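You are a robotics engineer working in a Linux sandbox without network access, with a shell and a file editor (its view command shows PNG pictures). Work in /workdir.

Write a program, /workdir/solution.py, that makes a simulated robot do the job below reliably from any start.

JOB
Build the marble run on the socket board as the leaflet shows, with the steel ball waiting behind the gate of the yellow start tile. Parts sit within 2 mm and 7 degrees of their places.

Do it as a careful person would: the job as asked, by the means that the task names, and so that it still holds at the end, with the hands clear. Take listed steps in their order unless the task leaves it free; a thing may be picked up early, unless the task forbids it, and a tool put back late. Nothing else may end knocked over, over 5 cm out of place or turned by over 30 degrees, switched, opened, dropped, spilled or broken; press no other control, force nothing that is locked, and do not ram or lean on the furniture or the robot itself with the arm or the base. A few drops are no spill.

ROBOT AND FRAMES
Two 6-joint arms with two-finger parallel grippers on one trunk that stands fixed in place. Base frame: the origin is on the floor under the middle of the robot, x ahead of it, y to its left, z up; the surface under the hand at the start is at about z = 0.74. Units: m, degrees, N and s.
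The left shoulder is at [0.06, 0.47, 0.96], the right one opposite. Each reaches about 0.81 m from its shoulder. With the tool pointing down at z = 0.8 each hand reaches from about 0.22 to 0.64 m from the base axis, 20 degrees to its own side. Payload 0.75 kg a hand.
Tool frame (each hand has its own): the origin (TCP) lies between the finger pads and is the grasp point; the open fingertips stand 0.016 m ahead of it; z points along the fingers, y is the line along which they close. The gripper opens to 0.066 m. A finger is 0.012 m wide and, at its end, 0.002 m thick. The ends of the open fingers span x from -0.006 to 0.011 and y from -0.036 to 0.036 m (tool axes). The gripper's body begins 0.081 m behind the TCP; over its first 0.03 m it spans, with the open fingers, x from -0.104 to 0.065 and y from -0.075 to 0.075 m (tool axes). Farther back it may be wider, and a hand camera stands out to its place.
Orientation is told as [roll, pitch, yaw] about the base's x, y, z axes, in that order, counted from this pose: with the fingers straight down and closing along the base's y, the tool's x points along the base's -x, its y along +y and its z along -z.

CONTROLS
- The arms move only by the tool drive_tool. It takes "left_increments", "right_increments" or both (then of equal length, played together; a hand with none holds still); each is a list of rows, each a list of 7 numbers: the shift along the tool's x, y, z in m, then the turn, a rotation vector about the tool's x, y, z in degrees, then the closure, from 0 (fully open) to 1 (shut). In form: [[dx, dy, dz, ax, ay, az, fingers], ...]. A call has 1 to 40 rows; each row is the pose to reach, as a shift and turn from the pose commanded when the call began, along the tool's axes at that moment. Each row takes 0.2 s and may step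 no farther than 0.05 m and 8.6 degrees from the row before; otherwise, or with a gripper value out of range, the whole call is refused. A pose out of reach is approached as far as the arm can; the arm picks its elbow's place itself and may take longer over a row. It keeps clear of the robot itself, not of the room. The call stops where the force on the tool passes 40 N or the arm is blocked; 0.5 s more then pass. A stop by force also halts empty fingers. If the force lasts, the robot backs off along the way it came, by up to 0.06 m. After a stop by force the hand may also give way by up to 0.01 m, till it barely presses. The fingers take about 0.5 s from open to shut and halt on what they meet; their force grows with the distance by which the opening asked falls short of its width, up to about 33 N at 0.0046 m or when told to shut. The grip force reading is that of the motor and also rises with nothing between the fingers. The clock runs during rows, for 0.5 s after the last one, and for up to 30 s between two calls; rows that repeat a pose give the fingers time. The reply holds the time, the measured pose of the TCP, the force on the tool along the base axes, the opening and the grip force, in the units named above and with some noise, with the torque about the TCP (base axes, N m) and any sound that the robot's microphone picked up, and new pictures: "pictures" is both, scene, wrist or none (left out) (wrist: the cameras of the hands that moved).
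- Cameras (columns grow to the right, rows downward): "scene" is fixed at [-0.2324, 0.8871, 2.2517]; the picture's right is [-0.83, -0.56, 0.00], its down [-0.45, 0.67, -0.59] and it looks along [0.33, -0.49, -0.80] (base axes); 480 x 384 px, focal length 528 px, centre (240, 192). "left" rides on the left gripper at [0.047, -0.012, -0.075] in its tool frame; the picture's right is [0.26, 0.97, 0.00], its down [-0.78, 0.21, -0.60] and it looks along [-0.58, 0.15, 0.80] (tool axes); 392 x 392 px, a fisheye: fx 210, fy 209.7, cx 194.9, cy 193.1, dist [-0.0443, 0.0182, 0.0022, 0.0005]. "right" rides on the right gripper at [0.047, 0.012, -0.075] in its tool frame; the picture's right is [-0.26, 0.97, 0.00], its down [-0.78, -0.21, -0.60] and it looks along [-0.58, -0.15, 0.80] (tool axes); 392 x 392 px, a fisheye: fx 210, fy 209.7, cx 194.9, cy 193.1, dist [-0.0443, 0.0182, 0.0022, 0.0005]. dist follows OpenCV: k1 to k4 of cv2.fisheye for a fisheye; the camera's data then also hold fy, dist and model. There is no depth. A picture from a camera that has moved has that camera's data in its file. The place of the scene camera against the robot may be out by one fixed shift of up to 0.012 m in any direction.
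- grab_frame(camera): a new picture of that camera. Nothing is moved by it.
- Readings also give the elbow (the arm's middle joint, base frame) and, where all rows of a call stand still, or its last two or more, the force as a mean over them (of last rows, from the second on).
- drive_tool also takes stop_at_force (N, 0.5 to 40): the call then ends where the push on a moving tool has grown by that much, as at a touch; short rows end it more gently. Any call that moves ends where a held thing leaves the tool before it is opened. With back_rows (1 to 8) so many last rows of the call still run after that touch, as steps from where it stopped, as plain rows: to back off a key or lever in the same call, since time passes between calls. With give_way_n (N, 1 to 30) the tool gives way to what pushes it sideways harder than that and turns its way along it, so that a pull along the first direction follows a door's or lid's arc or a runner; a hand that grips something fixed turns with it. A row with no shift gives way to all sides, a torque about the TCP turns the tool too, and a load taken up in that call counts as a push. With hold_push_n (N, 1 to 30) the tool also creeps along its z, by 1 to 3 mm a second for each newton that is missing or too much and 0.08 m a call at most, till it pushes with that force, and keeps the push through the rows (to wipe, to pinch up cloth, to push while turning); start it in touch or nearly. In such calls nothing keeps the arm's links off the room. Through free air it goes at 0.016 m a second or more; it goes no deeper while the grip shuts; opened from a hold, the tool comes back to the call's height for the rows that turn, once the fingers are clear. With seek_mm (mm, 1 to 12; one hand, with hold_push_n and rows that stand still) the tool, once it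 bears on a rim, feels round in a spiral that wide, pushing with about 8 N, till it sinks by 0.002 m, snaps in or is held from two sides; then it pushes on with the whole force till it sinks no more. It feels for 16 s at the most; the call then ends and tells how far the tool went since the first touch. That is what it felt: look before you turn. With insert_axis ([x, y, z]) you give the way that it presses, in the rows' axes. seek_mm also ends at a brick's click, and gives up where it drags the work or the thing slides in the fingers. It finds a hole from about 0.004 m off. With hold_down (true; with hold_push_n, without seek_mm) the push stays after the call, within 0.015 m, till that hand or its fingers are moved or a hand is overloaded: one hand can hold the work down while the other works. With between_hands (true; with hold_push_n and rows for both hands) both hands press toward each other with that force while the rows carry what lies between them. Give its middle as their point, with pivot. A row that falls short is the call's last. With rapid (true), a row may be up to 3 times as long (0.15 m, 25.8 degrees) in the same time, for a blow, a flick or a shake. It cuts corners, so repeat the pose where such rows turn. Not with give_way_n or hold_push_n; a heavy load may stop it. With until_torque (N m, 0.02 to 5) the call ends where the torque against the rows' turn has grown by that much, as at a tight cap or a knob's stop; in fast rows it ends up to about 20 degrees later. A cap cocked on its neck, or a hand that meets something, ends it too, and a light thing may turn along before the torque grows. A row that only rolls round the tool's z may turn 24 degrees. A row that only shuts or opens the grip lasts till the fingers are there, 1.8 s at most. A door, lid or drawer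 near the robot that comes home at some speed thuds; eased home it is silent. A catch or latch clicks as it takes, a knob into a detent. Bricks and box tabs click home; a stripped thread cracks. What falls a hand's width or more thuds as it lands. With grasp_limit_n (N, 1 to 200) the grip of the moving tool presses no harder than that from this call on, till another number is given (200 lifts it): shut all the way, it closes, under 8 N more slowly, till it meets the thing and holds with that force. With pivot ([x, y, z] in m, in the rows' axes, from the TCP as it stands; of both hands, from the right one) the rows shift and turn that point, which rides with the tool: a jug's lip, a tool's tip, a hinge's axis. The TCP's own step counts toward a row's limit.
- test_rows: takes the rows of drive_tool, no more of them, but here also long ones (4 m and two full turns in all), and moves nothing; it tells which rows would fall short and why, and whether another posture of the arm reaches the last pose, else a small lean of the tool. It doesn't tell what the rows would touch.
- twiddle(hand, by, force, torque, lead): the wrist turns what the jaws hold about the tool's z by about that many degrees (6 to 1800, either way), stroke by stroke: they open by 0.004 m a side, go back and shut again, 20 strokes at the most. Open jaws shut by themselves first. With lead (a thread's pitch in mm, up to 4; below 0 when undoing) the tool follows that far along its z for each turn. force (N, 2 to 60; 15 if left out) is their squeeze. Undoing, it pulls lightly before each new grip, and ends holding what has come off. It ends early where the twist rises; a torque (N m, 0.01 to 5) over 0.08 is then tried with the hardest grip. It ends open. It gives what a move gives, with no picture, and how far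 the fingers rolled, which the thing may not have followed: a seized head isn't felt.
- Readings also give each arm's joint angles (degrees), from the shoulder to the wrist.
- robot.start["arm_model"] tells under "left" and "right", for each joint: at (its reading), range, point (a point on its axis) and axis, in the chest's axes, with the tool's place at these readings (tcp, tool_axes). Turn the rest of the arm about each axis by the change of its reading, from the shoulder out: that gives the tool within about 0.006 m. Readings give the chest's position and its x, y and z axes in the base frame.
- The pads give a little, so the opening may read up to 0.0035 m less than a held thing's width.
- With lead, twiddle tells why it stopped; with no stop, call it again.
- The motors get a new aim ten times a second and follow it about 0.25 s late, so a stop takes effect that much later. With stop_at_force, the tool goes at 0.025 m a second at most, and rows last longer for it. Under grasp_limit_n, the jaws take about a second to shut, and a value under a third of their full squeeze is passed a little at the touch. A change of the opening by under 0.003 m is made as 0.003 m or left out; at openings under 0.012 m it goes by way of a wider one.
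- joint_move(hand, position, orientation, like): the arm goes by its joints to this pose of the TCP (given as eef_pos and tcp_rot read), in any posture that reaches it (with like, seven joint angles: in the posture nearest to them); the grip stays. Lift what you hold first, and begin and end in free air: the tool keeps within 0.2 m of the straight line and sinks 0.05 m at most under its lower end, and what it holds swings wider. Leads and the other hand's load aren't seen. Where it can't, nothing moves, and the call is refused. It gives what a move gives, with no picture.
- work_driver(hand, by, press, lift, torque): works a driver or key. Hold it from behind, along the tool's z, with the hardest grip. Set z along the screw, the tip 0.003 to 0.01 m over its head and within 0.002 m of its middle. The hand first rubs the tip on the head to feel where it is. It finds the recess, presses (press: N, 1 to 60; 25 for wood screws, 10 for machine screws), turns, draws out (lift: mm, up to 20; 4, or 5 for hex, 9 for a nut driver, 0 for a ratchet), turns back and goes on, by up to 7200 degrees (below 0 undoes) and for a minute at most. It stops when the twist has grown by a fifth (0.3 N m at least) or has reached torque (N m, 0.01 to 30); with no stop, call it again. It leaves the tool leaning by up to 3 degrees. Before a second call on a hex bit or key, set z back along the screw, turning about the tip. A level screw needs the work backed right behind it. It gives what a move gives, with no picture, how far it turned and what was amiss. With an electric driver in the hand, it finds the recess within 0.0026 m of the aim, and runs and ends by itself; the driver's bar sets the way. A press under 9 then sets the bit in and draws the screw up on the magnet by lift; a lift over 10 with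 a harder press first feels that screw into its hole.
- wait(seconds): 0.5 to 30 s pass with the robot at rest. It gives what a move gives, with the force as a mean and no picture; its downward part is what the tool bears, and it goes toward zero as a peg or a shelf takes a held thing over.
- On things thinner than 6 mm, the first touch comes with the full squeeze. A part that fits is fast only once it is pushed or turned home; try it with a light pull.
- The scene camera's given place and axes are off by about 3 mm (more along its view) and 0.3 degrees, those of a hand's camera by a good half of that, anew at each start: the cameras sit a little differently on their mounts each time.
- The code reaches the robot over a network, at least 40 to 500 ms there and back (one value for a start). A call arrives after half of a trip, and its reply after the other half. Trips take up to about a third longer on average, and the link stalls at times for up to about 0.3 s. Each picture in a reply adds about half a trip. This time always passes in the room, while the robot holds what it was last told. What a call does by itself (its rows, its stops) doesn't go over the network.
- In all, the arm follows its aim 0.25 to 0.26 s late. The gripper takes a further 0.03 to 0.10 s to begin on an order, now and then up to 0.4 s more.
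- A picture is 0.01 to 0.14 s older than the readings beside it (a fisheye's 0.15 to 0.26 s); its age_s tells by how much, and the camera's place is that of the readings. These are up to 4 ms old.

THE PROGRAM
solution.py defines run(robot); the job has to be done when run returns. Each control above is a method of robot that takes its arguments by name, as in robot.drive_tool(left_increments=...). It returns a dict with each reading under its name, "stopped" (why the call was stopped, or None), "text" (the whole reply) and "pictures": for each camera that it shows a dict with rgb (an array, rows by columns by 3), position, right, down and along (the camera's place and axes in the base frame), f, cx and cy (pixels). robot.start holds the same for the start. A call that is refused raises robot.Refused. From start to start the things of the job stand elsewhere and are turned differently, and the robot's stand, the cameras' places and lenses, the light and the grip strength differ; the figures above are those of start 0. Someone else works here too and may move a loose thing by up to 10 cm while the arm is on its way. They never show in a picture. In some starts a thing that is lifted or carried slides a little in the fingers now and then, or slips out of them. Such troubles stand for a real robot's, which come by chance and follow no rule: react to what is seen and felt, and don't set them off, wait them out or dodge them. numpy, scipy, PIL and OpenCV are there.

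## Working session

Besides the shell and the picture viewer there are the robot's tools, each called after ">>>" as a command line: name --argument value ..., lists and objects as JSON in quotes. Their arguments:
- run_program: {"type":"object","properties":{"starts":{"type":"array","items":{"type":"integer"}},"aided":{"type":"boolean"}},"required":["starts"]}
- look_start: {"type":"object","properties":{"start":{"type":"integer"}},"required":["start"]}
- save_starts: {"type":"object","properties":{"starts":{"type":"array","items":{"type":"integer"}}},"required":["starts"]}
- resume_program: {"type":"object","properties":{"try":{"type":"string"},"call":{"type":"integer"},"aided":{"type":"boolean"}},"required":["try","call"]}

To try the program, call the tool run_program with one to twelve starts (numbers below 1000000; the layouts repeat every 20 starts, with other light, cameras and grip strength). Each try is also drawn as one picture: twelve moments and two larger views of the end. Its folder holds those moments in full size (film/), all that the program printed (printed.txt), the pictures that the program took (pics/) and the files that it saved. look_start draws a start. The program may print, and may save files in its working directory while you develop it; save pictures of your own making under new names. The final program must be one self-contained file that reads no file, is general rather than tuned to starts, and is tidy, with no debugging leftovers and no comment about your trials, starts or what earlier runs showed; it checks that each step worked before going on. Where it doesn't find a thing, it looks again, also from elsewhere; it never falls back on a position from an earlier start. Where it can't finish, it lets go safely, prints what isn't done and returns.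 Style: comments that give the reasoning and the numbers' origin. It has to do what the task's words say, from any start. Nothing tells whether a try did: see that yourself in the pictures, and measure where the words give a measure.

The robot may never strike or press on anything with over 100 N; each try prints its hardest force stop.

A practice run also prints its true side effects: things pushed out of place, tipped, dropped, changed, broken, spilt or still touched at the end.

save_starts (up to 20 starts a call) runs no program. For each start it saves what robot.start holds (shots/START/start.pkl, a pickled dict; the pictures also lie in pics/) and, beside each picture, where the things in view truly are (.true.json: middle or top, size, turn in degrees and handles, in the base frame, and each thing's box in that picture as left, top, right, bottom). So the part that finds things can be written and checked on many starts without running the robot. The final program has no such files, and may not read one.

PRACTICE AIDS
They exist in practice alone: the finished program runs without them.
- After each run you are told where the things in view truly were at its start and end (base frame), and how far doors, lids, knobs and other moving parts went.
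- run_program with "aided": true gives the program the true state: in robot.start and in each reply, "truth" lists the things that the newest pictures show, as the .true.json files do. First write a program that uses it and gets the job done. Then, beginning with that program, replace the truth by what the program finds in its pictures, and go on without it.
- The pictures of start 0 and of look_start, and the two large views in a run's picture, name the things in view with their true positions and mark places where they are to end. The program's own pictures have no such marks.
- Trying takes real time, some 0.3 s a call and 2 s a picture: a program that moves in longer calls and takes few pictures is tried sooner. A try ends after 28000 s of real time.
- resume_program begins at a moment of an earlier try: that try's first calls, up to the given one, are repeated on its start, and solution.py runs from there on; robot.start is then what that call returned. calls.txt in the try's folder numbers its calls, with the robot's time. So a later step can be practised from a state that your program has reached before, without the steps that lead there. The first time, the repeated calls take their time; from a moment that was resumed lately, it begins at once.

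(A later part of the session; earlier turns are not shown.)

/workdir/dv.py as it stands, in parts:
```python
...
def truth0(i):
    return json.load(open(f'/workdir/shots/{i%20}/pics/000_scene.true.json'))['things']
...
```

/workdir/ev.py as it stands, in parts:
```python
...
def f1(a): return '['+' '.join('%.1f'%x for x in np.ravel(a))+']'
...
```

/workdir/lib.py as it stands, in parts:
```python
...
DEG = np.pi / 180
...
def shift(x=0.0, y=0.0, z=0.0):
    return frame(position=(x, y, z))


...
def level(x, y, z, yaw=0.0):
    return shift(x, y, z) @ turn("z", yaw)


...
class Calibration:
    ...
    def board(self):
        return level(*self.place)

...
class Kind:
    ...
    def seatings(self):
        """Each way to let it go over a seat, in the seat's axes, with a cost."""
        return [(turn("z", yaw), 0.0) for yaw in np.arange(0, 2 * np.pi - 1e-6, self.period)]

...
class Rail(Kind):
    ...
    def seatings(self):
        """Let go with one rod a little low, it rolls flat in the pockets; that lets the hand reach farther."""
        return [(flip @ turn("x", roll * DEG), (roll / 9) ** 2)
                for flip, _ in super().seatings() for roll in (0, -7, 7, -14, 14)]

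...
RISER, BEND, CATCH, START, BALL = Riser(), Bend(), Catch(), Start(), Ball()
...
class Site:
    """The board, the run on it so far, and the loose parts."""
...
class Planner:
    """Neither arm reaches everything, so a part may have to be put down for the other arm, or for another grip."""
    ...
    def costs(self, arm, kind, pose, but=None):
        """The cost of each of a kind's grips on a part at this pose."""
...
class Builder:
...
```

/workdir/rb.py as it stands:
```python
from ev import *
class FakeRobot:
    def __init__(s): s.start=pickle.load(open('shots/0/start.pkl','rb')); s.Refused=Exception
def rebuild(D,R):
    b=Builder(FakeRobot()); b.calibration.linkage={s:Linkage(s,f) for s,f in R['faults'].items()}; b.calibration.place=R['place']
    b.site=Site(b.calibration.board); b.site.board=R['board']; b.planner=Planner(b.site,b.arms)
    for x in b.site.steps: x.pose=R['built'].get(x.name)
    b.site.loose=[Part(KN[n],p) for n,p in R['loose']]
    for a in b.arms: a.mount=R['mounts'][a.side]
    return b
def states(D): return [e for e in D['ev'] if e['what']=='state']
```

```bash
cd /workdir; cat src/30_pictures.py src/40_board.py
```

```text
# --------------------------------------------------------------------------
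# Pictures, and fitting a thing's edges to them
# --------------------------------------------------------------------------

def plan_grid(reach, cell):
    ticks = np.arange(-round(reach / cell), round(reach / cell) + 1) * cell
    return np.meshgrid(ticks, ticks)


class Shot:
    """A hand camera's picture, the camera's true pose (eye) and the pixels that the hand leaves free."""

    def __init__(self, picture, eye=np.eye(4)):
        self.rgb = np.asarray(picture["rgb"], np.float32)
        self.focal = np.array([picture["f"], picture["fy"]])
        self.centre = np.array([picture["cx"], picture["cy"]])
        self.dist = np.r_[np.asarray(picture["dist"])[::-1], 1.0]
        self.eye = eye
        self.free = np.zeros(self.rgb.shape[:2], np.uint8)
        # The fisheye's circle ends at about 225 px.
        cv2.circle(self.free, tuple(int(c) for c in self.centre), 216, 1, -1)
        self.free[:4] = self.free[-4:] = self.free[:, :4] = self.free[:, -4:] = 0
        self.blocks = []

    def behind(self, solids):
        """The same shot, with more upright cylinders in the way."""
        shot = copy.copy(self)
        shot.blocks = self.blocks + list(solids)
        return shot

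    def blurred(self, pixels):
        shot = copy.copy(self)
        shot.rgb = cv2.GaussianBlur(self.rgb, (0, 0), pixels)
        return shot

    def pixels(self, points):
        seen = (points - self.eye[:3, 3]) @ self.eye[:3, :3]
        radius = np.maximum(np.hypot(seen[..., 0], seen[..., 1]), 1e-12)
        angle = np.minimum(np.arctan2(radius, seen[..., 2]), 1.5)
        scale = angle * np.polyval(self.dist, angle ** 2) / radius
        return seen[..., :2] * scale[..., None] * self.focal + self.centre

    def along_sight(self, pose, height):
        """A pose, slid along the line of sight to another height."""
        sight = (pose - self.eye)[:3, 3]
        return shift(*sight * (height - pose[2, 3]) / sight[2]) @ pose

    def sample(self, pixels, image=None, how=cv2.INTER_LINEAR):
        image = self.rgb if image is None else image
        flat = np.asarray(pixels, np.float32).reshape(-1, pixels.shape[-2], 2)
        return cv2.remap(image, flat, None, how).reshape(pixels.shape[:-1] + image.shape[2:])

    def shows(self, points):
        """Which points are hidden neither by the hand nor by an upright cylinder in blocks."""
        shown = self.sample(self.pixels(points), self.free, cv2.INTER_NEAREST) > 0
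        x, y, z = np.moveaxis(points, -1, 0)
        eye_x, eye_y, eye_z = self.eye[:3, 3]
        slope_x, slope_y = (eye_x - x) / np.maximum(eye_z - z, 1e-6), (eye_y - y) / np.maximum(eye_z - z, 1e-6)
        steep = 1 / np.maximum(slope_x ** 2 + slope_y ** 2, 1e-9)
        for (middle_x, middle_y), radius, low, high in self.blocks:
            # Up the line of sight to where it passes nearest to the cylinder's axis.
            rise = ((middle_x - x) * slope_x + (middle_y - y) * slope_y) * steep
            rise = np.minimum(np.maximum(rise, np.maximum(low - z, 0)), high - z)
            shown &= (rise < 0) | (np.hypot(x + slope_x * rise - middle_x, y + slope_y * rise - middle_y) > radius)
        return shown

    def plan(self, pose, reach, cell):
        """The square of the plane z = 0 of a pose, seen straight on (rows along its y): colours, shown, points."""
        x, y = plan_grid(reach, cell)
        points = carry(pose, np.dstack([x, y, 0 * x]))
        return self.sample(self.pixels(points)), self.shows(points), points


class Edges:
    """Points on a thing's edges in its own axes.

    Each has the edge's direction, a direction across it, and the weights of red,
    green and blue in what grows across it (all 0: any change of colour will do).
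    """

    def __init__(self, points, along, across, grows):
        self.points = np.asarray(points, float)
        self.along, self.across, self.grows = (
            np.broadcast_to(np.asarray(a, float), self.points.shape) for a in (along, across, grows))

    def fields(self):
        return self.points, self.along, self.across, self.grows

    def __add__(self, other):
        return Edges(*map(np.concatenate, zip(self.fields(), other.fields())))

    def __getitem__(self, chosen):
        return Edges(*(field[chosen] for field in self.fields()))

    def at(self, pose):
        rotation = pose[:3, :3].T
        return Edges(carry(pose, self.points), self.along @ rotation, self.across @ rotation, self.grows)


ANY = np.zeros(3)
BRIGHT = np.ones(3) / 3
RED, GREEN, BLUE = np.eye(3)


def joined(pieces):
    pieces = list(pieces)
    return sum(pieces[1:], pieces[0])


def line(start, end, across, grows, count):
    start, end = np.array(start, float), np.array(end, float)
    share = (np.arange(count)[:, None] + 0.5) / count
    return Edges(start + (end - start) * share, unit(end - start), across, grows)


def arc(radius, z, grows, count, first=0.0, last=360.0, middle=(0.0, 0.0)):
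    """Part of a level circle, between two angles in degrees; across is outward."""
    angle = (first + (np.arange(count) + 0.5) * (last - first) / count) * DEG
    out = np.c_[np.cos(angle), np.sin(angle), 0 * angle]
    return Edges(out * radius + [*middle, z], np.c_[-out[:, 1], out[:, 0], 0 * angle], out, grows)


def hexagon(apothem, z, grows, count):
    """The straight part of a hexagon's sides, two of which face along x."""
    side = line((apothem, -0.45 * apothem, z), (apothem, 0.45 * apothem, z), (1, 0, 0), grows, count)
    return joined(side.at(turn("z", k * 60 * DEG)) for k in range(6))


def edge_strength(change, grows):
    """How well changes of colour across edges (..., edges, 3) agree with what is to grow there."""
    return np.where(grows.any(-1), (change * grows).sum(-1), norm(change, axis=-1) / np.sqrt(3))


def match_scores(shot, poses, edges, blur=1.0, full=12.0):
    """For each of many poses, the share of the shown edges that have a step of `full` grey levels."""
    poses = np.asarray(poses)
    image = cv2.GaussianBlur(shot.rgb, (0, 0), 0.7 * blur)
    step = 1.2 * blur * norm(poses[0, :3, 3] - shot.eye[:3, 3]) / shot.focal[0] * edges.across
    near, far = carry(poses, edges.points - step), carry(poses, edges.points + step)
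    change = shot.sample(shot.pixels(far), image) - shot.sample(shot.pixels(near), image)
    shown = shot.shows(near) & shot.shows(far)
    strength = np.tanh(edge_strength(change, edges.grows) / full)
    return (strength * shown).sum(1) / np.maximum(shown.sum(1), 0.3 * shown.shape[1])


def search(shot, guess, edges, spread):
    """The pose near a guess at which edges match best: random tries, drawn ever closer around the best so far."""
    draws = np.random.default_rng(0)
    steps = np.zeros((1, 6))
    # To save time, what other things hide is worked out for the guess alone.
    edges = edges[shot.shows(carry(guess, edges.points))]
    if len(edges.points) < 6:
        return guess
    shot = copy.copy(shot)
    shot.blocks = []
    for scale, blur, count in ((1.0, 2.0, 2000), (0.35, 1.6, 800), (0.15, 1.2, 500), (0.07, 1.0, 500)):
        steps = np.r_[steps, draws.choice(steps, count) + scale * draws.normal(size=(count, 6))]
        scores = match_scores(shot, guess @ from_step(steps * spread), edges, blur, 25) - 0.008 * (steps ** 2).sum(1)
        steps = steps[np.argsort(-scores)[:25]]
    return guess @ from_step(steps[0] * spread)


def nearest_steps(shot, edges, span):
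    """Look up to span px to both sides of each edge: the best step's pixel, the normal, the
    step's height, and +1 or -1 as the picture gets brighter or darker along the normal."""
    pixel = shot.pixels(edges.points)
    along = unit(shot.pixels(edges.points + 0.1 * MM * edges.along) - pixel)
    normal = along[:, ::-1] * [-1, 1]
    normal *= np.sign((normal * (shot.pixels(edges.points + 0.1 * MM * edges.across) - pixel)).sum(1))[:, None]
    ticks = np.arange(-span - 1.5, span + 1.51, 0.5)
    comb = pixel[:, None] + normal[:, None] * ticks[:, None]
    colour = sum(shot.sample(comb + k * along[:, None], how=cv2.INTER_CUBIC) for k in (-1, 0, 1)) / 3
    change = colour[:, 2:] - colour[:, :-2]
    slope = edge_strength((change[:, :-2] + 2 * change[:, 1:-1] + change[:, 2:]) / 4, edges.grows[:, None])
    before, here, after, ticks = slope[:, :-2], slope[:, 1:-1], slope[:, 2:], ticks[3:-3]
    peaks = np.where((here >= before) & (here > after), here, 0)
    best = np.arange(len(pixel)), np.argmax(peaks * np.exp(-0.5 * (ticks / span) ** 2), 1)
    curve = np.minimum(before[best] - 2 * here[best] + after[best], -1e-6)
    offset = ticks[best[1]] + np.clip(0.25 * (before[best] - after[best]) / curve, -0.5, 0.5)
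    return pixel + normal * offset[:, None], normal, peaks[best], np.sign(change[:, 2:-2][best].sum(-1))


class Fit(namedtuple("Fit", "pose information matched shown")):
    """A fitted pose, how firmly the picture holds its six numbers, and how many of the shown edge points match."""

    def holds(self, share, least=10):
        return self.matched >= max(least, share * self.shown)


def fit_edges(shot, pose, edges, slack, spans=(3, 2, 1.5), expected=None, faint=3.0):
    """Shift and turn a thing till its edges lie on the picture's.

    slack is how far each of the six numbers of a step from the expected pose may be
    out.  A seventh unknown takes up that bright areas grow by some tenths of a pixel.
    """
    expected = pose if expected is None else expected
    prior = 1 / np.r_[slack, 0.2] ** 2
    glow = 0.0
    for span in spans:
        own = edges[shot.shows(carry(pose, edges.points))]
        if len(own.points) < 6:
            return Fit(pose, np.zeros((6, 6)), 0, 0)
        found, normal, height, rises = nearest_steps(shot, own.at(pose), span)
        trust = np.clip(height / faint - 1, 0, 1)
        for round_ in range(4):
            points = carry(pose, own.points)
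            pixel = shot.pixels(points)
            pull = np.stack([((shot.pixels(points + 1e-6 * axis) - pixel) * normal).sum(1) * 1e6
                             for axis in pose[:3, :3].T], 1)
            rows = np.c_[pull, np.cross(own.points, pull), -rises]
            miss = ((found - pixel) * normal).sum(1) - glow * rows[:, 6]
            # Neighbouring points err together, so each counts as good to 0.4 px only.
            weight = trust / (1 + (miss / max(0.6, span / (1 + round_))) ** 2) ** 2 / 0.4 ** 2
            information = rows.T @ (rows * weight[:, None])
            step = np.linalg.solve(information + np.diag(prior), rows.T @ (weight * miss)
                                   - prior * np.r_[to_step(inv(expected) @ pose), glow])
            pose, glow = pose @ from_step(step[:6]), glow + step[6]
    information = information[:6, :6] - np.outer(information[:6, 6], information[6, :6]) / (information[6, 6] + prior[6])
    return Fit(pose, information, int(((np.abs(miss) < 0.8) & (height > faint)).sum()), len(miss))


def slack(across, up, lean, yaw):
    """A fit's slack from mm across, mm up, degrees of lean and degrees of yaw."""
    return np.array([across * MM, across * MM, up * MM, lean * DEG, lean * DEG, yaw * DEG])


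# --------------------------------------------------------------------------
# The board, which also serves to calibrate the arms
# --------------------------------------------------------------------------

TABLE_Z = 0.74
BOARD_HEIGHT = 0.016
BOARD_Z = TABLE_Z + BOARD_HEIGHT
PITCH = 0.060
ROW = PITCH * np.sqrt(3) / 2

# Board axes: the origin on its top in the middle, x along the rows, y from the row of six to the row of four.
SOCKETS = np.array([(x * PITCH, y * ROW, 0) for y, count in ((-1, 6), (0, 5), (1, 4))
                    for x in np.arange(count) - (count - 1) / 2])
CORNERS = SOCKETS[[0, 11, 14, 5]]
BOARD_MARGIN = 0.0357   # from a corner socket's middle to the rounded outline

# The white print has much more blue in it than the tan sockets or the wooden table.
SOCKET_EDGES = joined(hexagon(15 * MM, 0, BLUE, 5).at(shift(*socket)) for socket in SOCKETS)


def board_stencil(cell, yaw):
    """A filter that answers to the board's pattern: dark sockets in a white field, and no white around it."""
    x, y = plan_grid(0.23, cell)
    points = carry(turn("z", -yaw), np.dstack([x, y, 0 * x]))
    distance = norm(points[:, :, None] - SOCKETS, axis=-1).min(-1)
    zones = (distance < 0.014, (distance > 0.019) & (distance < 0.032), (distance > 0.042) & (distance < 0.062))
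    return np.float32(sum(w * zone / zone.sum() for w, zone in zip((-0.7, 1.0, -0.3), zones)))


def search_board(shot, built=()):
    """Fit the board, knowing nothing but its height and the (kind, pose) of what is built on it; None if it isn't seen."""
    cell = 0.005
    ahead = shot.eye[:3, 3] + 0.1 * shot.eye[:3, 2]
    colours, shown, points = shot.plan(shift(ahead[0], ahead[1], BOARD_Z), 0.5, cell)
    if not shown.any():
        return None
    dark, light = np.percentile(colours[shown][:, 2], [40, 96])
    white = np.float32(np.where(shown, np.clip((colours[..., 2] - dark) / (light - dark + 1), 0, 1) - 0.5, 0))
    guesses = []
    for yaw in np.arange(0, 360, 5) * DEG:
        answer = cv2.filter2D(white, -1, board_stencil(cell, yaw), borderType=cv2.BORDER_CONSTANT)
        for _ in range(2):
            row, column = np.unravel_index(np.argmax(answer), answer.shape)
            guesses.append((answer[row, column], level(*points[row, column], yaw)))
            cv2.circle(answer, (int(column), int(row)), 8, -1.0, -1)
    # A guess that is one socket out, or turned round, also answers well; the true one explains the most edges.
    guesses.sort(key=lambda guess: -guess[0])
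    fits = [fit_edges(shot.behind(solid for kind, pose in built for solid in kind.solids(board @ pose)), board,
                      SOCKET_EDGES, slack(30, 15, 5, 5), (8, 6, 4, 3, 2, 1.5)) for _, board in guesses[:12]]
    # The leaflet's drawings of the board fit as well as the board does, but they stand upright.
    fits = [fit for fit in fits if lean_of(fit.pose) < 20 * DEG and fit.holds(0.9, 160 if built else 270)]
    return max(fits, key=lambda fit: 2 * fit.matched - fit.shown, default=None)


class Calibration:
    """Both arms' faults and the board's place, fitted to the pictures that show the board."""

    Sighting = namedtuple("Sighting", "side q board_in_tool weight")

    def __init__(self):
        self.reset()

    def reset(self):
        self.linkage = {side: Linkage(side) for side in SIDE}
        self.place = None     # x, y, z and yaw of the board
        self.sightings = []

    @property
    def board(self):
        return level(*self.place)

    def add(self, side, q, fit):
        if self.place is None:
            self.place = np.r_[fit.pose[:3, 3], yaw_of(fit.pose)]
        # Beside the picture's own doubt, the readings leave 0.2 mm and 0.05 degrees open at the hand.
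        lever = inv(fit.pose) @ self.linkage[side].tool(q)
        spread = np.eye(6)
        spread[:3, 3:] = np.cross(lever[:3, 3], np.eye(3)).T
        doubt = inv(fit.information + 1e-3 * np.eye(6)) + spread @ np.diag(slack(0.2, 0.2, 0.05, 0.05) ** 2) @ spread.T
        self.sightings.append(self.Sighting(side, q, inv(lever), np.linalg.cholesky(inv(doubt)).T))
        for _ in range(3):
            self.improve()

    @staticmethod
    def misses(sighting, values):
        """A sighting's six errors in standard deviations, given its arm's faults and the board's place."""
        board = Linkage(sighting.side, values[:16]).tool(sighting.q) @ sighting.board_in_tool
        return sighting.weight @ to_step(inv(board) @ level(*values[16:]))

    def worst_miss(self):
        return max(norm(self.misses(s, np.r_[self.linkage[s.side].faults, self.place])) for s in self.sightings)

    def improve(self):
        values = np.r_[self.linkage["left"].faults, self.linkage["right"].faults, self.place]
        usual = np.r_[np.zeros(32), self.place[:2], BOARD_Z, self.place[3]]
        prior = 1 / np.r_[Linkage.SPREAD, Linkage.SPREAD, 1, 1, 2 * MM, 1] ** 2
        normal, pull = np.diag(prior), prior * (usual - values)
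        for sighting in self.sightings:
            first = 16 * list(SIDE).index(sighting.side)
            own = np.r_[first:first + 16, 32:36]
            miss = self.misses(sighting, values[own])
            rows = np.array([miss - self.misses(sighting, values[own] + 1e-6 * e) for e in np.eye(20)]).T * 1e6
            normal[np.ix_(own, own)] += rows.T @ rows
            pull[own] += rows.T @ miss
        values = values + np.linalg.solve(normal, pull)
        self.linkage = {side: Linkage(side, values[16 * k:16 * k + 16]) for k, side in enumerate(SIDE)}
        self.place = values[32:]
```

```bash
cd /workdir; ls -la v/a.png; cat a6.py; cat t18.py; cat dev.py; cat res.py
```

```text
-rw-r--r-- 1 agent agent 925359 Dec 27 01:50 v/a.png
# a6.py RUN:k,k: the long rail's seat seen straight on (x from tower 2 to 3 rightwards), with the nominal pockets
from rb import *
ims=[]
for a in sys.argv[1:]:
    D=load(a.split(':')[0])
    for k in map(int,a.split(':')[1].split(',')):
        s=mk(D['shots'][k]); B=[e for e in D['ev'] if e['what']=='track_board' and e['shot']==k][-1]['board']
        S=Site(B)
        for x in S.steps: x.pose=x.seat()
        x=[x for x in S.steps if x.kind is LONG_RAIL][0]; pose=B@x.pose@shift(z=4*MM); reach=0.115
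        im=plan(s,pose,reach,0.16e-3,grid=0,gamma=0.8)
        for t in x.rests_on: overlay(im,s,pose,reach,carry(B@t.pose,(t.kind.inner+t.kind.rim).points),(255,0,0))
        c=im.shape[0]//2; im=np.ascontiguousarray(im[c-120:c+120][::1]); cv2.putText(im,'%s %d %s'%(a[:11],k,s.side),(5,20),0,0.6,(255,255,0),2); ims.append(im)
mont(ims,1,'v/a.png')
# t18.py RUN first_shot last_shot: the held part against its seat, call by call
from rb import *
D=load(sys.argv[1]); k0,k1=int(sys.argv[2]),int(sys.argv[3]); R=states(D)[0]
side=D['shots'][k0]['side']; L=Linkage(side,R['faults'][side]); held=seat=None
evs=[e for e in D['ev'] if k0<=e['shot']<=k1]
for n,name,tag,k,o in D['log']:
    if not D['shots'][k0]['n']<=n<=D['shots'][k1]['n']: continue
    if name=='grab_frame':
        i=[i for i,s in enumerate(D['shots']) if s['n']==n][0]
        f=[e for e in evs if e['shot']==i and e['what']=='locate' and e['phase'] in('insert','check')]
        seat=([e['seat'] for e in evs if e['shot']==i and e['what']=='track_seat']+[seat])[0]
        if f: held=inv(D['shots'][i]['tool'])@f[0]['fit'][0]; kind=KN[f[0]['kind']]; P=f[0]['fit'][0]
        print('shot',i,f1(st(inv(kind.turned_like(seat,P))@P))); continue
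    q=read_joints(side,o); P=L.tool(q)@held
    print(' ',n,len(k.get(side+'_increments',[])),f1(st(inv(kind.turned_like(seat,P))@P)),'q',' '.join('%.2f'%x for x in q/DEG),'F',o[side+'_force'])


# ---- development harness
import pickle, time, traceback, base64, zlib
LOG=[]; SHOTS=[]; TAG=['','']; EV=[]; ROB=[None]; RESUME=[None]
np.set_printoptions(precision=1,suppress=True,linewidth=200)
def st(M): s=to_step(M); return np.r_[s[:3]/MM,s[3:]/DEG]
class Logged:
    def __init__(s,r): s.r=r; s.start=r.start; s.Refused=r.Refused; s.clock=0; s.n=0
    def __getattr__(s,name):
        def f(**k):
            o=getattr(s.r,name)(**k); s.n+=1; s.clock=o.get('clock',s.clock)
            LOG.append((s.n,name,tuple(TAG),k,{a:b for a,b in o.items() if a not in('pictures',) and (a!='text' or o.get('stopped'))}))
            return o
        return f
def ev(what,**k): EV.append(dict(what=what,n=ROB[0].n,clock=ROB[0].clock,step=TAG[0],phase=TAG[1],shot=len(SHOTS)-1,**k))
_look=Arm.look
def look(self):
    shot=_look(self); p=self.picture
    SHOTS.append(dict(n=self.robot.n,tag=tuple(TAG),side=self.side,q=self.q.copy(),gap=self.gap,tool=self.tool,mount=self.mount,
        pic={k:v for k,v in p.items() if k!='rgb'},png=cv2.imencode('.png',np.asarray(p['rgb']))[1].tobytes()))
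    return shot
Arm.look=look
_locate=locate
def locate(shot,kind,guess,*a,**k):
    f=_locate(shot,kind,guess,*a,**k); ev('locate',kind=kind.name,guess=guess,args=a,kw=k,fit=tuple(f),blocks=[tuple(b) for b in shot.blocks]); return f
def _wrap(cls,name,phase=False,rec=None):
    g=getattr(cls,name)
    def f(*a,**k):
        old=TAG[1]
        if phase: TAG[1]=name
        if name=='carry': TAG[0]=a[1].name; ev('state',**_full(a[0]))
        if name=='straighten': TAG[0]='str'+a[1].name[-1]
        if name=='inspect' and TAG[0][:3]=='str': TAG[0]='final'
        if name=='recover': TAG[0]='recover%d'%ROB[0].n
        n0=ROB[0].n
        try:
            r=g(*a,**k)
            if rec: ev(name,n0=n0,**rec(r,*a,**k))
            return r
        except Trouble as t:
            if not hasattr(t,'seen'): t.seen=1; ev('trouble',text=str(t))
            raise
        finally: TAG[1]=old
    setattr(cls,name,f)
def _state(s): return dict(board=s.board.copy(),built={x.name:x.pose for x in s.built()},loose=[(p.kind.name,p.pose.copy()) for p in s.loose])
def _full(b): return dict(_state(b.site),faults={s:l.faults for s,l in b.calibration.linkage.items()},place=b.calibration.place,
    mounts={a.side:a.mount for a in b.arms},closure={a.side:a.closure for a in b.arms},busy=[a.side for a in b.busy],tries={x.name:x.tries for x in b.site.steps})
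_wrap(Builder,'carry')
for _n in ('calibrate','put_down','recover','insert','examine','free_hands','find_board','inspect','straighten'): _wrap(Builder,_n,True)
_wrap(Builder,'find',True)
_wrap(Site,'scan',True,lambda r,s,shot,kinds:_state(s))
_wrap(Site,'track_seat',True,lambda r,s,shot,step:dict(seat=r))
_wrap(Site,'track_tile',False,lambda r,s,shot,step,*a:dict(ok=r,name=step.name,twist=yaw_of(inv(step.nominal)@step.pose)/DEG))
_wrap(Builder,'approach',True,lambda r,*a:dict(cost=r.cost,side=r.arm.side,grip=r.grip,goal=r.goal,final=r.final,pose=r.part.pose))
_wrap(Builder,'pick',True,lambda r,b,leg:dict(held=leg.part.held,grip=leg.grip,gap=leg.arm.gap))
_wrap(Builder,'range_ball',False,lambda r,b,arm,shot,ball:dict(pose=ball.pose))
def _miss(r,b,arm,step):
    if r is None: return dict(ok=False,miss=np.full(6,np.nan),name=step.name)
    return dict(ok=step.pose is not None,name=step.name,miss=st(inv(step.kind.turned_like(b.site.board@step.seat(),r))@r))
_wrap(Builder,'check',True,_miss)
_wrap(Site,'track_board',rec=lambda r,s,shot,near=None,**k:dict(fit=tuple(r),near=near,**_state(s)))
_wrap(Arm,'line_up',rec=lambda r,arm,held,goal,*a,**k:dict(ok=r,miss=st(inv(goal)@arm.tool@held)))
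_wrap(Arm,'lower',rec=lambda r,arm,d,**k:dict(depth=d,tool=arm.tool))
_wrap(Arm,'set_gap',rec=lambda r,arm,g:dict(asked=g,gap=arm.gap,tool=arm.tool))
_wrap(Builder,'finish',rec=lambda r,b:_state(b.site) if b.site else {})
_prepare=Builder.prepare
def prepare(b):
    if RESUME[0] is None: return _prepare(b)
    R=pickle.loads(zlib.decompress(base64.b64decode(RESUME[0]))); kinds={k.name:k for k in KINDS}; N=np.array
    b.calibration.linkage={s:Linkage(s,N(f)) for s,f in R['faults'].items()}; b.calibration.place=N(R['place'])
    b.site=Site(b.calibration.board); b.site.board=N(R['board']); b.planner=Planner(b.site,b.arms)
    for x in b.site.steps:
        if x.name in R['built']: x.pose=N(R['built'][x.name])
        x.tries=R['tries'].get(x.name,int(x.name in R['built']))
    b.site.loose=[Part(kinds[n],N(p)) for n,p in R['loose']]; b.busy=[a for a in b.arms if a.side in R['busy']]
    ROB[0].n=R['n']
    for a in b.arms: a.mount=N(R['mounts'][a.side]); a.closure=R['closure'][a.side]; a.swing(a.q)
Builder.prepare=prepare
_run=run
def run(robot):
    ROB[0]=Logged(robot)
    try: _run(ROB[0])
    except Exception: traceback.print_exc()
    finally:
        pickle.dump(dict(log=LOG,shots=SHOTS,ev=EV),open('log.pkl','wb')); print('clock %.0f calls %d shots %d'%(ROB[0].clock,ROB[0].n,len(SHOTS)))
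# res.py RUN PATTERN [k]: write resume.py with the state at the k-th carry whose step matches
from ev import *
import base64, zlib
def plain(x):
    if isinstance(x,np.ndarray): return x.tolist()
    if isinstance(x,dict): return {k:plain(v) for k,v in x.items()}
    if isinstance(x,(list,tuple)): return [plain(v) for v in x]
    if isinstance(x,np.generic): return x.item()
    return x
D=load(sys.argv[1]); k=int(sys.argv[3]) if len(sys.argv)>3 else 0
S=[e for e in D['ev'] if e['what']=='state' and sys.argv[2] in e['step']]
if S: R=S[k]
else:
    R=dict([e for e in D['ev'] if e['what']=='build_in'][-1]); C=Calibration(); last=None; R['mounts']={}
    for i,e in enumerate(D['shots']):
        if e['tag'][1]!='calibrate': continue
        side=e['side']; mount=R['mounts'][side]=[x['mount'] for x in D['shots'][i+1:] if x['side']==side][0]
        s=mk(e); s.eye=C.linkage[side].tool(e['q'])@mount
        f=search_board(s) if side!=last else fit_edges(s,C.board,SOCKET_EDGES,slack(10,10,3,3),(10,7,5,3,2,1.5)); last=side
        C.add(side,e['q'],f)
    R.update(faults={s:l.faults for s,l in C.linkage.items()},place=C.place,tries={},closure=dict(left=0,right=0),busy=[D['shots'][R['shot']]['side']],loose=[])
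open('resume.py','w').write('RESUME[0]=%r\n'%base64.b64encode(zlib.compress(pickle.dumps(plain(R),2))).decode()); print('call',R['n'],R['step'])
```

View /workdir/v/a.png

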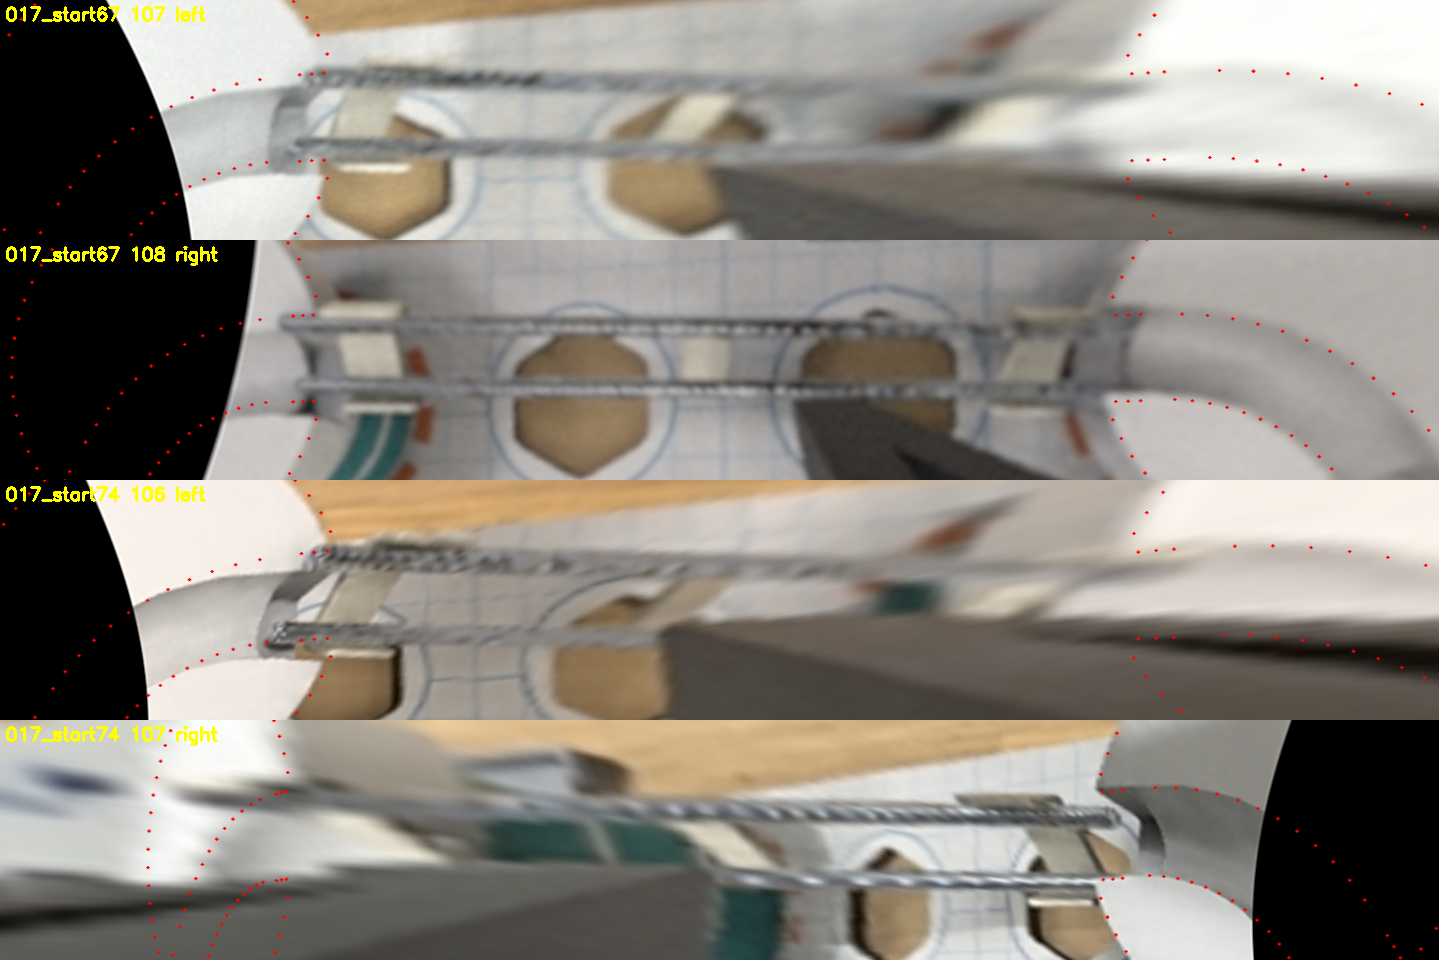

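```bash
cd /workdir; cat t20.py; cat rb.py; cat ev.py; ls runs shots; cat start0/pics/000_scene.true.json 2>/dev/null | head -c 1500
```

```text
# for every layout: each arm's best grip at each seat
from rb import *
def desc(tool,arm):
    z=tool[:3,2]; return '%s%2.0f'%(arm.side[0].upper(),np.degrees(np.arccos(-z[2])))
for i in range(20):
    T=[t for t in truth0(i) if 'board' in t['name']][0]
    b=Builder(FakeRobot()); b.site=S=Site(level(T['centre'][0],T['centre'][1],0.756,T['yaw']*DEG)); b.planner=P=Planner(S,b.arms)
    out=[]
    for x in S.steps:
        seat=S.board@x.seat()
        if x.kind is not RISER:
            o=[]
            for arm in b.arms:
                ways=x.kind.seatings()[:1] if x.kind is BALL else x.kind.seatings()
                C=np.array([P.costs(arm,x.kind,shift(z=x.kind.drop)@seat@w)+e for w,e in ways]); w,g=np.unravel_index(np.argmin(C),C.shape)
                o.append(desc(seat@ways[w][0]@x.kind.grips[g],arm)+'/%.1f'%C.min() if np.isfinite(C.min()) else '   -   ')
            out.append((x.name,' '.join(o)))
        x.pose=x.seat()
    out=dict(out)
    print('%2d'%i,f1(np.r_[T['centre'][:2]]*100),T['yaw'],' | '.join(v for k,v in sorted(out.items()) if 'rail' in k or 'ball' in k))
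from ev import *
class FakeRobot:
    def __init__(s): s.start=pickle.load(open('shots/0/start.pkl','rb')); s.Refused=Exception
def rebuild(D,R):
    b=Builder(FakeRobot()); b.calibration.linkage={s:Linkage(s,f) for s,f in R['faults'].items()}; b.calibration.place=R['place']
    b.site=Site(b.calibration.board); b.site.board=R['board']; b.planner=Planner(b.site,b.arms)
    for x in b.site.steps: x.pose=R['built'].get(x.name)
    b.site.loose=[Part(KN[n],p) for n,p in R['loose']]
    for a in b.arms: a.mount=R['mounts'][a.side]
    return b
def states(D): return [e for e in D['ev'] if e['what']=='state']
from dv import *
KN={k.name:k for k in (RISER,BEND,CATCH,START,SHORT_RAIL,LONG_RAIL,BALL)}
def f1(a): return '['+' '.join('%.1f'%x for x in np.ravel(a))+']'
def gdesc(e):
    g=e['pose']@e['grip']; z=g[:3,2]; return '%s%.0f'%(e['side'][0].upper(),np.degrees(np.arccos(-z[2])))
def lines(D,pat='',scan=False):
    cur=None;out=[]
    for e in D['ev']:
        if pat and not any(p in e['step'] for p in pat.split('|')): continue
        if e['step']!=cur: cur=e['step']; out.append('\n== '+cur+' t=%.0f:'%e['clock'])
        w=e['what']
        if w=='locate':
            if e['phase']=='scan' and not scan: continue
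            out.append('#%d %s %d/%d %s;'%(e['shot'],e['phase'][:4],e['fit'][2],e['fit'][3],f1(st(inv(e['guess'])@e['fit'][0]))))
        elif w=='approach': out.append('\n  LEG %s %s c%.1f n=%d;'%(gdesc(e),'final' if e['final'] else 'relay',e['cost'],e['n']))
        elif w=='pick': out.append('gap %.1f held%s\n  '%(e['gap']*1e3,f1(st(e['grip']@e['held']))))
        elif w=='track_board': out.append('B %d/%d;'%e['fit'][2:])
        elif w=='line_up': out.append('LU%d%s;'%(e['n']-e['n0'],'' if e['ok'] else '!'))
        elif w=='check': out.append('CHECK %s %s'%(e['ok'],f1(e['miss'])))
        elif w=='trouble': out.append('TROUBLE(n=%d) %s;'%(e['n'],e['text']))
    return ' '.join(out)
def brief(D):
    S={}
    for e in D['ev']:
        s=S.setdefault(e['step'],[]); w=e['what']
        if w=='approach': s.append(gdesc(e))
        elif w=='locate' and e['phase']=='insert' or w=='track_seat' and 'ball' in e['step'] and e['phase']=='track_seat' and 0: s.append('.')
        elif w=='track_tile' and e['phase']=='straighten': s.append('%+.1f%s'%(e['twist'],'' if e['ok'] else '?'))
        elif w=='check': s.append('' if e['ok'] else 'X'+f1(e['miss']))
        elif w=='trouble': s.append('T')
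    return ' '.join(k.replace('riser ','r').replace(' of tower ','/').replace('the ','').replace('rail from tower ','rail').replace(' to ','').replace(' tile','').replace('white ','').replace('orange ','').replace('yellow ','').replace(' behind gate','')+':'+''.join(v) for k,v in S.items() if k)
def show(D,k,S=2,crop=None,gamma=1,over=True):
    s=mk(D['shots'][k]); items=[]; c=None
    for e in D['ev']:
        if e['shot']==k and e['what']=='locate' and e['phase']!='scan':
            kind=KN[e['kind']]; P=e['fit'][0]; E=kind.edges(eye_of(s,P)); pts=carry(P,E.points); c=s.pixels(P[:3,3][None])[0]
            items.append((pts[s.behind(e['blocks']).shows(pts)],(0,255,0)))
    im=draw(s,items if over else [],S,gamma=gamma)
    if crop:
        c=np.array([196,150]) if c is None else c; x,y=(np.clip(c,crop,392-crop)*S).astype(int); im=im[y-crop*S:y+crop*S,x-crop*S:x+crop*S]
    return np.ascontiguousarray(im)
if __name__=='__main__':
    if len(sys.argv)==2:
        for r in sorted(glob.glob(f'runs/{sys.argv[1]}*')): print(r[5:],brief(load(r[5:])))
    else: print(lines(load(sys.argv[1]),sys.argv[2]))
runs:
002_start9
003_start0
004_start0
005_start0
006_start0
006_start1
006_start2
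007_start0
007_start1
007_start2
008_start0
008_start21
008_start42
008_start6
009_start20
009_start45
010_start20
010_start25
010_start26
011_start25
012_start25
013_start25
014_start25
015_start23
015_start46
015_start47
016_start46
017_start61
017_start63
017_start67
017_start74

shots:
0
1
10
11
12
13
14
15
16
17
18
19
2
3
4
5
6
7
8
9
```

View /workdir/start0/pics/000_scene.png

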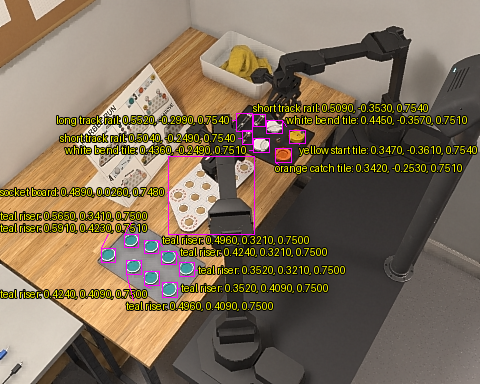

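```bash
cd /workdir; export OMP_NUM_THREADS=1 OPENBLAS_NUM_THREADS=1; cat > t25.py <<'E'
# best long-rail/ball grips when the board is shifted
from rb import *
def desc(tool,arm):
    z=tool[:3,2]; return '%s%2.0f'%(arm.side[0].upper(),np.degrees(np.arccos(-z[2])))
b=Builder(FakeRobot())
def best(board,which):
    b.site=S=Site(board); b.planner=P=Planner(S,b.arms); res={}
    for x in S.steps:
        seat=S.board@x.seat()
        if any(w in x.name for w in which):
            o=[]
            for arm in b.arms:
                ways=x.kind.seatings()[:1] if x.kind is BALL else x.kind.seatings()
                C=np.array([P.costs(arm,x.kind,shift(z=x.kind.drop)@seat@w)+e for w,e in ways]); w,g=np.unravel_index(np.argmin(C),C.shape)
                tool=seat@ways[w][0]@x.kind.grips[g]
                roll=np.degrees(np.arcsin(abs(tool[2,1])))
                o.append((C.min(),desc(tool,arm)+'r%-2.0f/%3.1f'%(roll,C.min()) if np.isfinite(C.min()) else '    -     '))
            res[x.name]=o
        x.pose=x.seat()
    return res
for i in range(20):
    T=[t for t in truth0(i) if 'board' in t['name']][0]
    out=[]
    for dx,dy in ((0,0),(-0.035,0),(-0.025,-0.025),(-0.025,0.025),(-0.08,0)):
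        r=best(level(T['centre'][0]+dx,T['centre'][1]+dy,0.756,T['yaw']*DEG),['2 to 3'])
        out.append(' '.join(o[1] for o in list(r.values())[0]))
    print('%2d'%i,f1(np.r_[T['centre'][:2]*np.array(100),T['yaw']]),' | '.join(out),flush=True)
E
timeout 550 python3 t25.py
```

```text
 0 [48.9 2.6 -94.0] R40r10/1.3 L28r10/1.6 | R34r5 /0.7 L22r5 /0.9 | R34r0 /0.6 L28r10/1.4 | R39r5 /1.3 L17r5 /0.8 | R29r0 /0.2 L16r0 /0.4
 1 [54.1 -1.2 -91.0] R40r22/2.3 L45r32/5.3 | R35r10/1.3 L33r22/2.8 | R35r10/1.1 L45r32/5.0 | R42r15/2.1 L35r17/2.5 | R29r5 /0.5 L31r5 /1.5
 2 [55.6 0.5 -87.0] R47r27/4.0 L45r32/4.9 | R40r22/2.3 L35r17/2.5 | R36r22/2.1 L42r32/4.7 | R47r27/3.6 L34r15/2.3 | R35r10/1.1 L31r5 /1.3
 3 [55.7 11.0 -95.0]     -      L26r22/2.0 |     -      L19r10/1.1 |     -      L25r15/1.7 |     -      L19r10/1.0 | R51r15/3.7 L12r5 /0.4
 4 [49.5 9.7 -96.0] R51r17/4.0 L17r5 /0.8 | R45r10/2.1 L16r0 /0.4 | R45r10/1.7 L17r5 /0.7 | R51r15/4.1 L11r0 /0.2 | R39r5 /1.0 L 4r0 /0.0
 5 [44.2 0.1 -101.0] R19r0 /0.2 L28r10/1.3 | R14r0 /0.0 L22r5 /0.8 | R14r0 /0.0 L28r10/1.3 | R24r0 /0.2 L17r5 /0.6 | R 9r0 /0.0 L11r0 /0.3
 6 [49.8 9.3 99.0] R32r10/1.9 L 9r0 /0.0 | R31r5 /1.3 L 9r0 /0.0 | R26r5 /1.0 L 9r0 /0.0 | R37r10/2.0 L 9r0 /0.0 | R21r0 /0.8 L 9r0 /0.0
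 7 [50.5 2.9 -93.0] R42r15/2.0 L29r15/1.9 | R39r5 /1.0 L26r5 /1.1 | R34r5 /0.8 L32r10/1.7 | R45r10/1.8 L22r5 /0.9 | R29r0 /0.4 L16r0 /0.5
 8 [51.2 7.2 -87.0] R46r32/5.3 L26r5 /1.1 | R44r22/2.8 L17r5 /0.6 | R42r17/2.4 L22r5 /0.9 | R47r27/5.1 L16r0 /0.5 | R40r10/1.4 L11r0 /0.2
 9 [45.5 -2.9 -89.0] R29r0 /0.3 L31r5 /1.6 | R19r0 /0.1 L26r5 /1.0 | R14r0 /0.0 L31r5 /1.5 | R29r0 /0.3 L26r0 /0.8 | R 9r0 /0.0 L16r0 /0.5
10 [52.0 4.1 -89.0] R49r22/3.2 L32r10/1.9 | R42r15/2.0 L26r5 /1.0 | R37r15/1.7 L32r10/1.6 | R44r22/3.1 L22r5 /0.9 | R34r5 /0.9 L16r0 /0.5
11 [45.0 0.4 -94.0] R29r0 /0.4 L26r5 /1.1 | R24r0 /0.1 L21r0 /0.6 | R19r0 /0.1 L26r5 /1.1 | R29r0 /0.4 L16r0 /0.5 | R14r0 /0.0 L11r0 /0.3
12 [44.7 5.9 -86.0] R40r10/1.6 L16r0 /0.3 | R34r5 /0.8 L 6r0 /0.1 | R29r5 /0.6 L11r0 /0.3 | R40r10/1.5 L 1r0 /0.1 | R29r0 /0.4 L 4r0 /0.0
13 [45.0 -2.0 -92.0] R29r0 /0.3 L28r10/1.5 | R19r0 /0.1 L22r5 /0.9 | R14r0 /0.0 L31r5 /1.4 | R29r0 /0.2 L21r0 /0.7 | R 9r0 /0.0 L16r0 /0.5
14 [54.8 0.7 -86.0] R47r27/3.6 L43r27/4.1 | R40r22/2.2 L37r10/2.1 | R38r17/2.0 L43r27/3.8 | R43r27/3.4 L32r10/1.9 | R35r10/1.0 L26r5 /1.1
15 [43.9 1.3 -89.0] R29r5 /0.6 L21r0 /0.7 | R19r0 /0.2 L16r0 /0.4 | R19r0 /0.1 L21r0 /0.7 | R34r0 /0.5 L11r0 /0.3 | R14r0 /0.0 L 6r0 /0.1
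16 [47.3 10.4 -89.0] R49r22/4.0 L11r0 /0.3 | R46r15/2.3 L 1r0 /0.1 | R45r10/1.9 L11r0 /0.3 | R49r22/4.3 L 4r0 /0.0 | R39r5 /1.2 L 9r0 /0.0
17 [49.3 -1.3 -104.0] R34r0 /0.5 L33r27/3.2 | R24r0 /0.2 L29r22/2.2 | R19r0 /0.1 L33r27/3.2 | R29r0 /0.4 L26r17/1.8 | R14r0 /0.0 L23r10/1.1
18 [44.2 8.2 -84.0] R42r17/2.2 L 6r0 /0.2 | R40r10/1.3 L 4r0 /0.0 | R39r5 /1.0 L 6r0 /0.2 | R42r17/2.3 L 4r0 /0.0 | R29r5 /0.6 L 9r0 /0.0
19 [46.1 2.4 -92.0] R34r5 /0.8 L26r5 /1.0 | R29r0 /0.4 L21r0 /0.5 | R29r0 /0.3 L22r5 /0.9 | R34r5 /0.8 L16r0 /0.4 | R19r0 /0.1 L11r0 /0.2
```

```bash
cd /workdir; export OMP_NUM_THREADS=1 OPENBLAS_NUM_THREADS=1; python3 ev.py 017; python3 ev.py 017_start67 '2 to 3' | cut -c1-2500 | head -20
```

```text
017_start61 r1/2:L25.. r2/2:L25.... r3/2:L25.. r1/3:L0R25..T r1/1:L0.... r2/1:L0... r3/1:L0... r4/1:L6.. bend/2:R5L25.. bend/3:R20.. start/1:R5L10.. catch/4:R0.. rail23:TR31...T recover349: recover398:X[nan nan nan nan nan nan]X[nan nan nan nan nan nan]X[nan nan nan nan nan nan]X[-5.2 -1.2 2.9 -0.7 5.5 7.2]X[-5.3 -0.9 3.2 -0.3 5.9 7.1]X[-5.4 -0.9 3.3 -0.1 6.2 7.4]X[nan nan nan nan nan nan]X[nan nan nan nan nan nan]X[nan nan nan nan nan nan]X[nan nan nan nan nan nan]X[nan nan nan nan nan nan]X[nan nan nan nan nan nan] recover482:T recover495:T recover508:T recover521:T
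017_start63 r1/3:L40.. r1/2:L20.. r2/2:L15.. r3/2:L15.. r1/1:L0.. r2/1:L0.. r3/1:L0.. r4/1:L5.. bend/3:R15L40.. bend/2:R15L20.. catch/4:R15.. start/1:R15L0.. rail34:R25.... rail23:R20L25.... rail12:R20L10.. ball:R30TTTT recover474:X[nan nan nan nan nan nan] recover513: recover535:
017_start67 r1/3:L0R20... r1/2:L15.. r2/2:L15.. r3/2:L15.. r1/1:L0..TTTT r2/1:L0.. r3/1:L0... r4/1:L0... bend/3:R20.. bend/2:R0L15.. catch/4:R0.. start/1:R0L10... rail23:R30....X[nan nan nan nan nan nan]X[nan nan nan nan nan nan]X[nan nan nan nan nan nan]TTR28T recover425:X[nan nan nan nan nan nan]X[nan nan nan nan nan nan]X[nan nan nan nan nan nan]X[-1.7 0.0 -0.2 0.5 0.1 -0.4]X[-1.8 -0.2 0.1 0.3 0.1 -0.4] recover498:X[nan nan nan nan nan nan]X[nan nan nan nan nan nan]X[nan nan nan nan nan nan]X[-1.5 0.0 -0.3 0.3 0.2 -0.5]X[-1.6 -0.0 -0.2 0.2 -0.1 -0.5] recover548:X[nan nan nan nan nan nan]X[nan nan nan nan nan nan]X[nan nan nan nan nan nan]X[-1.7 0.1 -0.2 0.1 -0.1 -0.3]X[-1.8 -0.1 -0.2 -0.3 0.0 -0.3]X[-1.5 -0.1 -0.3 -0.1 0.2 -0.3]X[nan nan nan nan nan nan]X[nan nan nan nan nan nan]X[nan nan nan nan nan nan]X[nan nan nan nan nan nan]X[nan nan nan nan nan nan]X[nan nan nan nan nan nan]X[nan nan nan nan nan nan]X[nan nan nan nan nan nan]X[nan nan nan nan nan nan]X[nan nan nan nan nan nan]X[nan nan nan nan nan nan]X[nan nan nan nan nan nan] recover649:X[-2.1 0.9 4.3 11.2 1.5 -1.6]X[-1.0 0.6 4.1 23.2 1.3 -2.0]X[nan nan nan nan nan nan]X[nan nan nan nan nan nan]X[nan nan nan nan nan nan]X[nan nan nan nan nan nan] recover716:X[nan nan nan nan nan nan]X[nan nan nan nan nan nan]X[nan nan nan nan nan nan]X[nan nan nan nan nan nan]X[nan nan nan nan nan nan]X[nan nan nan nan nan nan] recover783:X[nan nan nan nan nan nan]X[nan nan nan nan nan nan]X[-1.5 1.1 4.7 27.0 0.8 -1.8]X[nan nan nan nan nan nan]X[nan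 nan nan nan nan nan]X[nan nan nan nan nan nan]
017_start74 r1/3:L0R30.. r1/2:L25...TTL45L25.........TL25.........TL25.........T r2/2:L25... r3/2:L25...T r1/1:L0.. r2/1:L0.. r3/1:L0.. r4/1:L0.. bend/3:R30.. bend/2:R10L25.. catch/4:R0.. start/1:R10L10.. rail23:R36.......X[nan nan nan nan nan nan]X[-2.2 0.6 4.0 35.0 0.2 -2.6]X[nan nan nan nan nan nan]T recover381:X[nan nan nan nan nan nan]X[-1.4 0.7 4.1 29.0 0.8 -2.3]X[nan nan nan nan nan nan]X[0.6 1.0 0.5 0.1 0.7 -6.7]X[1.1 0.8 0.9 1.1 -0.2 -6.9]X[0.8 0.5 0.5 0.2 0.0 -7.1]X[nan nan nan nan nan nan]X[nan nan nan nan nan nan]X[nan nan nan nan nan nan]X[nan nan nan nan nan nan]X[-5.0 -2.7 3.2 3.6 -11.9 20.4] recover467:X[nan nan nan nan nan nan]X[nan nan nan nan nan nan]X[nan nan nan nan nan nan]X[nan nan nan nan nan nan]X[nan nan nan nan nan nan]X[nan nan nan nan nan nan]X[nan nan nan nan nan nan]X[nan nan nan nan nan nan]X[nan nan nan nan nan nan] recover534:X[nan nan nan nan nan nan]X[nan nan nan nan nan nan]X[nan nan nan nan nan nan] recover589:X[nan nan nan nan nan nan]X[nan nan nan nan nan nan]X[nan nan nan nan nan nan] recover754:T recover771:X[nan nan nan nan nan nan]X[nan nan nan nan nan nan]X[nan nan nan nan nan nan]T recover786:X[nan nan nan nan nan nan]X[nan nan nan nan nan nan]X[nan nan nan nan nan nan] recover905:T recover922:X[nan nan nan nan nan nan]X[nan nan nan nan nan nan]X[nan nan nan nan nan nan]T recover937:X[nan nan nan nan nan nan]X[nan nan nan nan nan nan]X[nan nan nan nan nan nan] recover1051:T recover1068:T

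== the rail from tower 2 to 3 t=485: #100 appr 69/87 [-0.3 0.5 -0.7 0.1 -0.3 0.1]; 
  LEG R30 final c3.0 n=357; #101 pick 58/77 [0.8 -0.3 0.6 0.8 0.4 -0.3]; gap 11.9 held[1.7 -0.4 -0.5 0.8 0.5 -0.3]
   #102 inse 46/54 [-1.3 0.0 0.7 3.1 0.0 -0.2]; B 172/192; #102 trac 11/11 [-0.0 -0.1 -0.0 0.0 -0.0 -0.0]; #102 trac 34/42 [0.2 -0.0 0.1 -0.0 -0.0 0.0]; LU2; #103 inse 40/52 [0.4 0.1 0.1 0.8 0.3 0.0]; B 124/161; #103 trac 10/25 [-0.5 -0.6 -0.0 0.0 -0.0 -0.0]; #103 trac 40/49 [0.0 0.1 0.1 -0.0 -0.1 -0.1]; LU6; #104 inse 46/53 [0.1 0.2 0.4 0.7 -0.6 0.0]; B 119/153; #104 trac 12/25 [-0.4 -0.5 -0.0 0.0 -0.0 1.3]; #104 trac 40/51 [0.0 0.2 0.1 -0.0 -0.1 -1.9]; LU2; #105 inse 47/54 [0.0 0.1 0.1 1.3 -0.3 -0.0]; B 113/148; #105 trac 15/24 [0.0 -0.0 0.0 -0.0 -0.0 -0.0]; #105 trac 41/51 [0.1 0.1 0.2 -0.0 -0.1 -2.7]; B 169/200; #106 trac 35/42 [0.1 0.0 0.1 -0.0 -0.0 1.1]; #106 trac 43/44 [0.1 0.2 0.1 0.0 -0.0 -2.4]; #106 chec 38/61 [-2.5 -0.1 2.9 0.5 2.4 -1.0]; CHECK False [nan nan nan nan nan nan] B 176/195; #107 trac 29/36 [0.0 -0.1 0.1 -0.0 0.0 -5.0]; #107 trac 39/47 [0.1 -0.0 0.0 -0.0 0.0 -0.0]; #107 chec 60/85 [-2.1 -0.7 4.3 27.4 1.1 -1.2]; CHECK False [nan nan nan nan nan nan] B 197/209; #108 trac 27/31 [0.1 0.2 0.0 -0.0 -0.0 -4.1]; #108 trac 71/71 [0.0 0.0 0.1 -0.1 0.0 -0.0]; #108 chec 68/97 [-2.0 -0.9 4.1 15.0 0.7 -0.9]; CHECK False [nan nan nan nan nan nan] TROUBLE(n=425) no long track rail was found; TROUBLE(n=498) no long track rail was found; #159 appr 72/104 [2.2 -0.6 0.3 -3.4 9.8 -5.0]; 
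  LEG R28 final c3.2 n=542; LU1; #160 pick 22/57 [-0.2 0.1 0.7 0.1 0.7 -0.1]; TROUBLE(n=548) the long track rail is not seen in the fingers;
```

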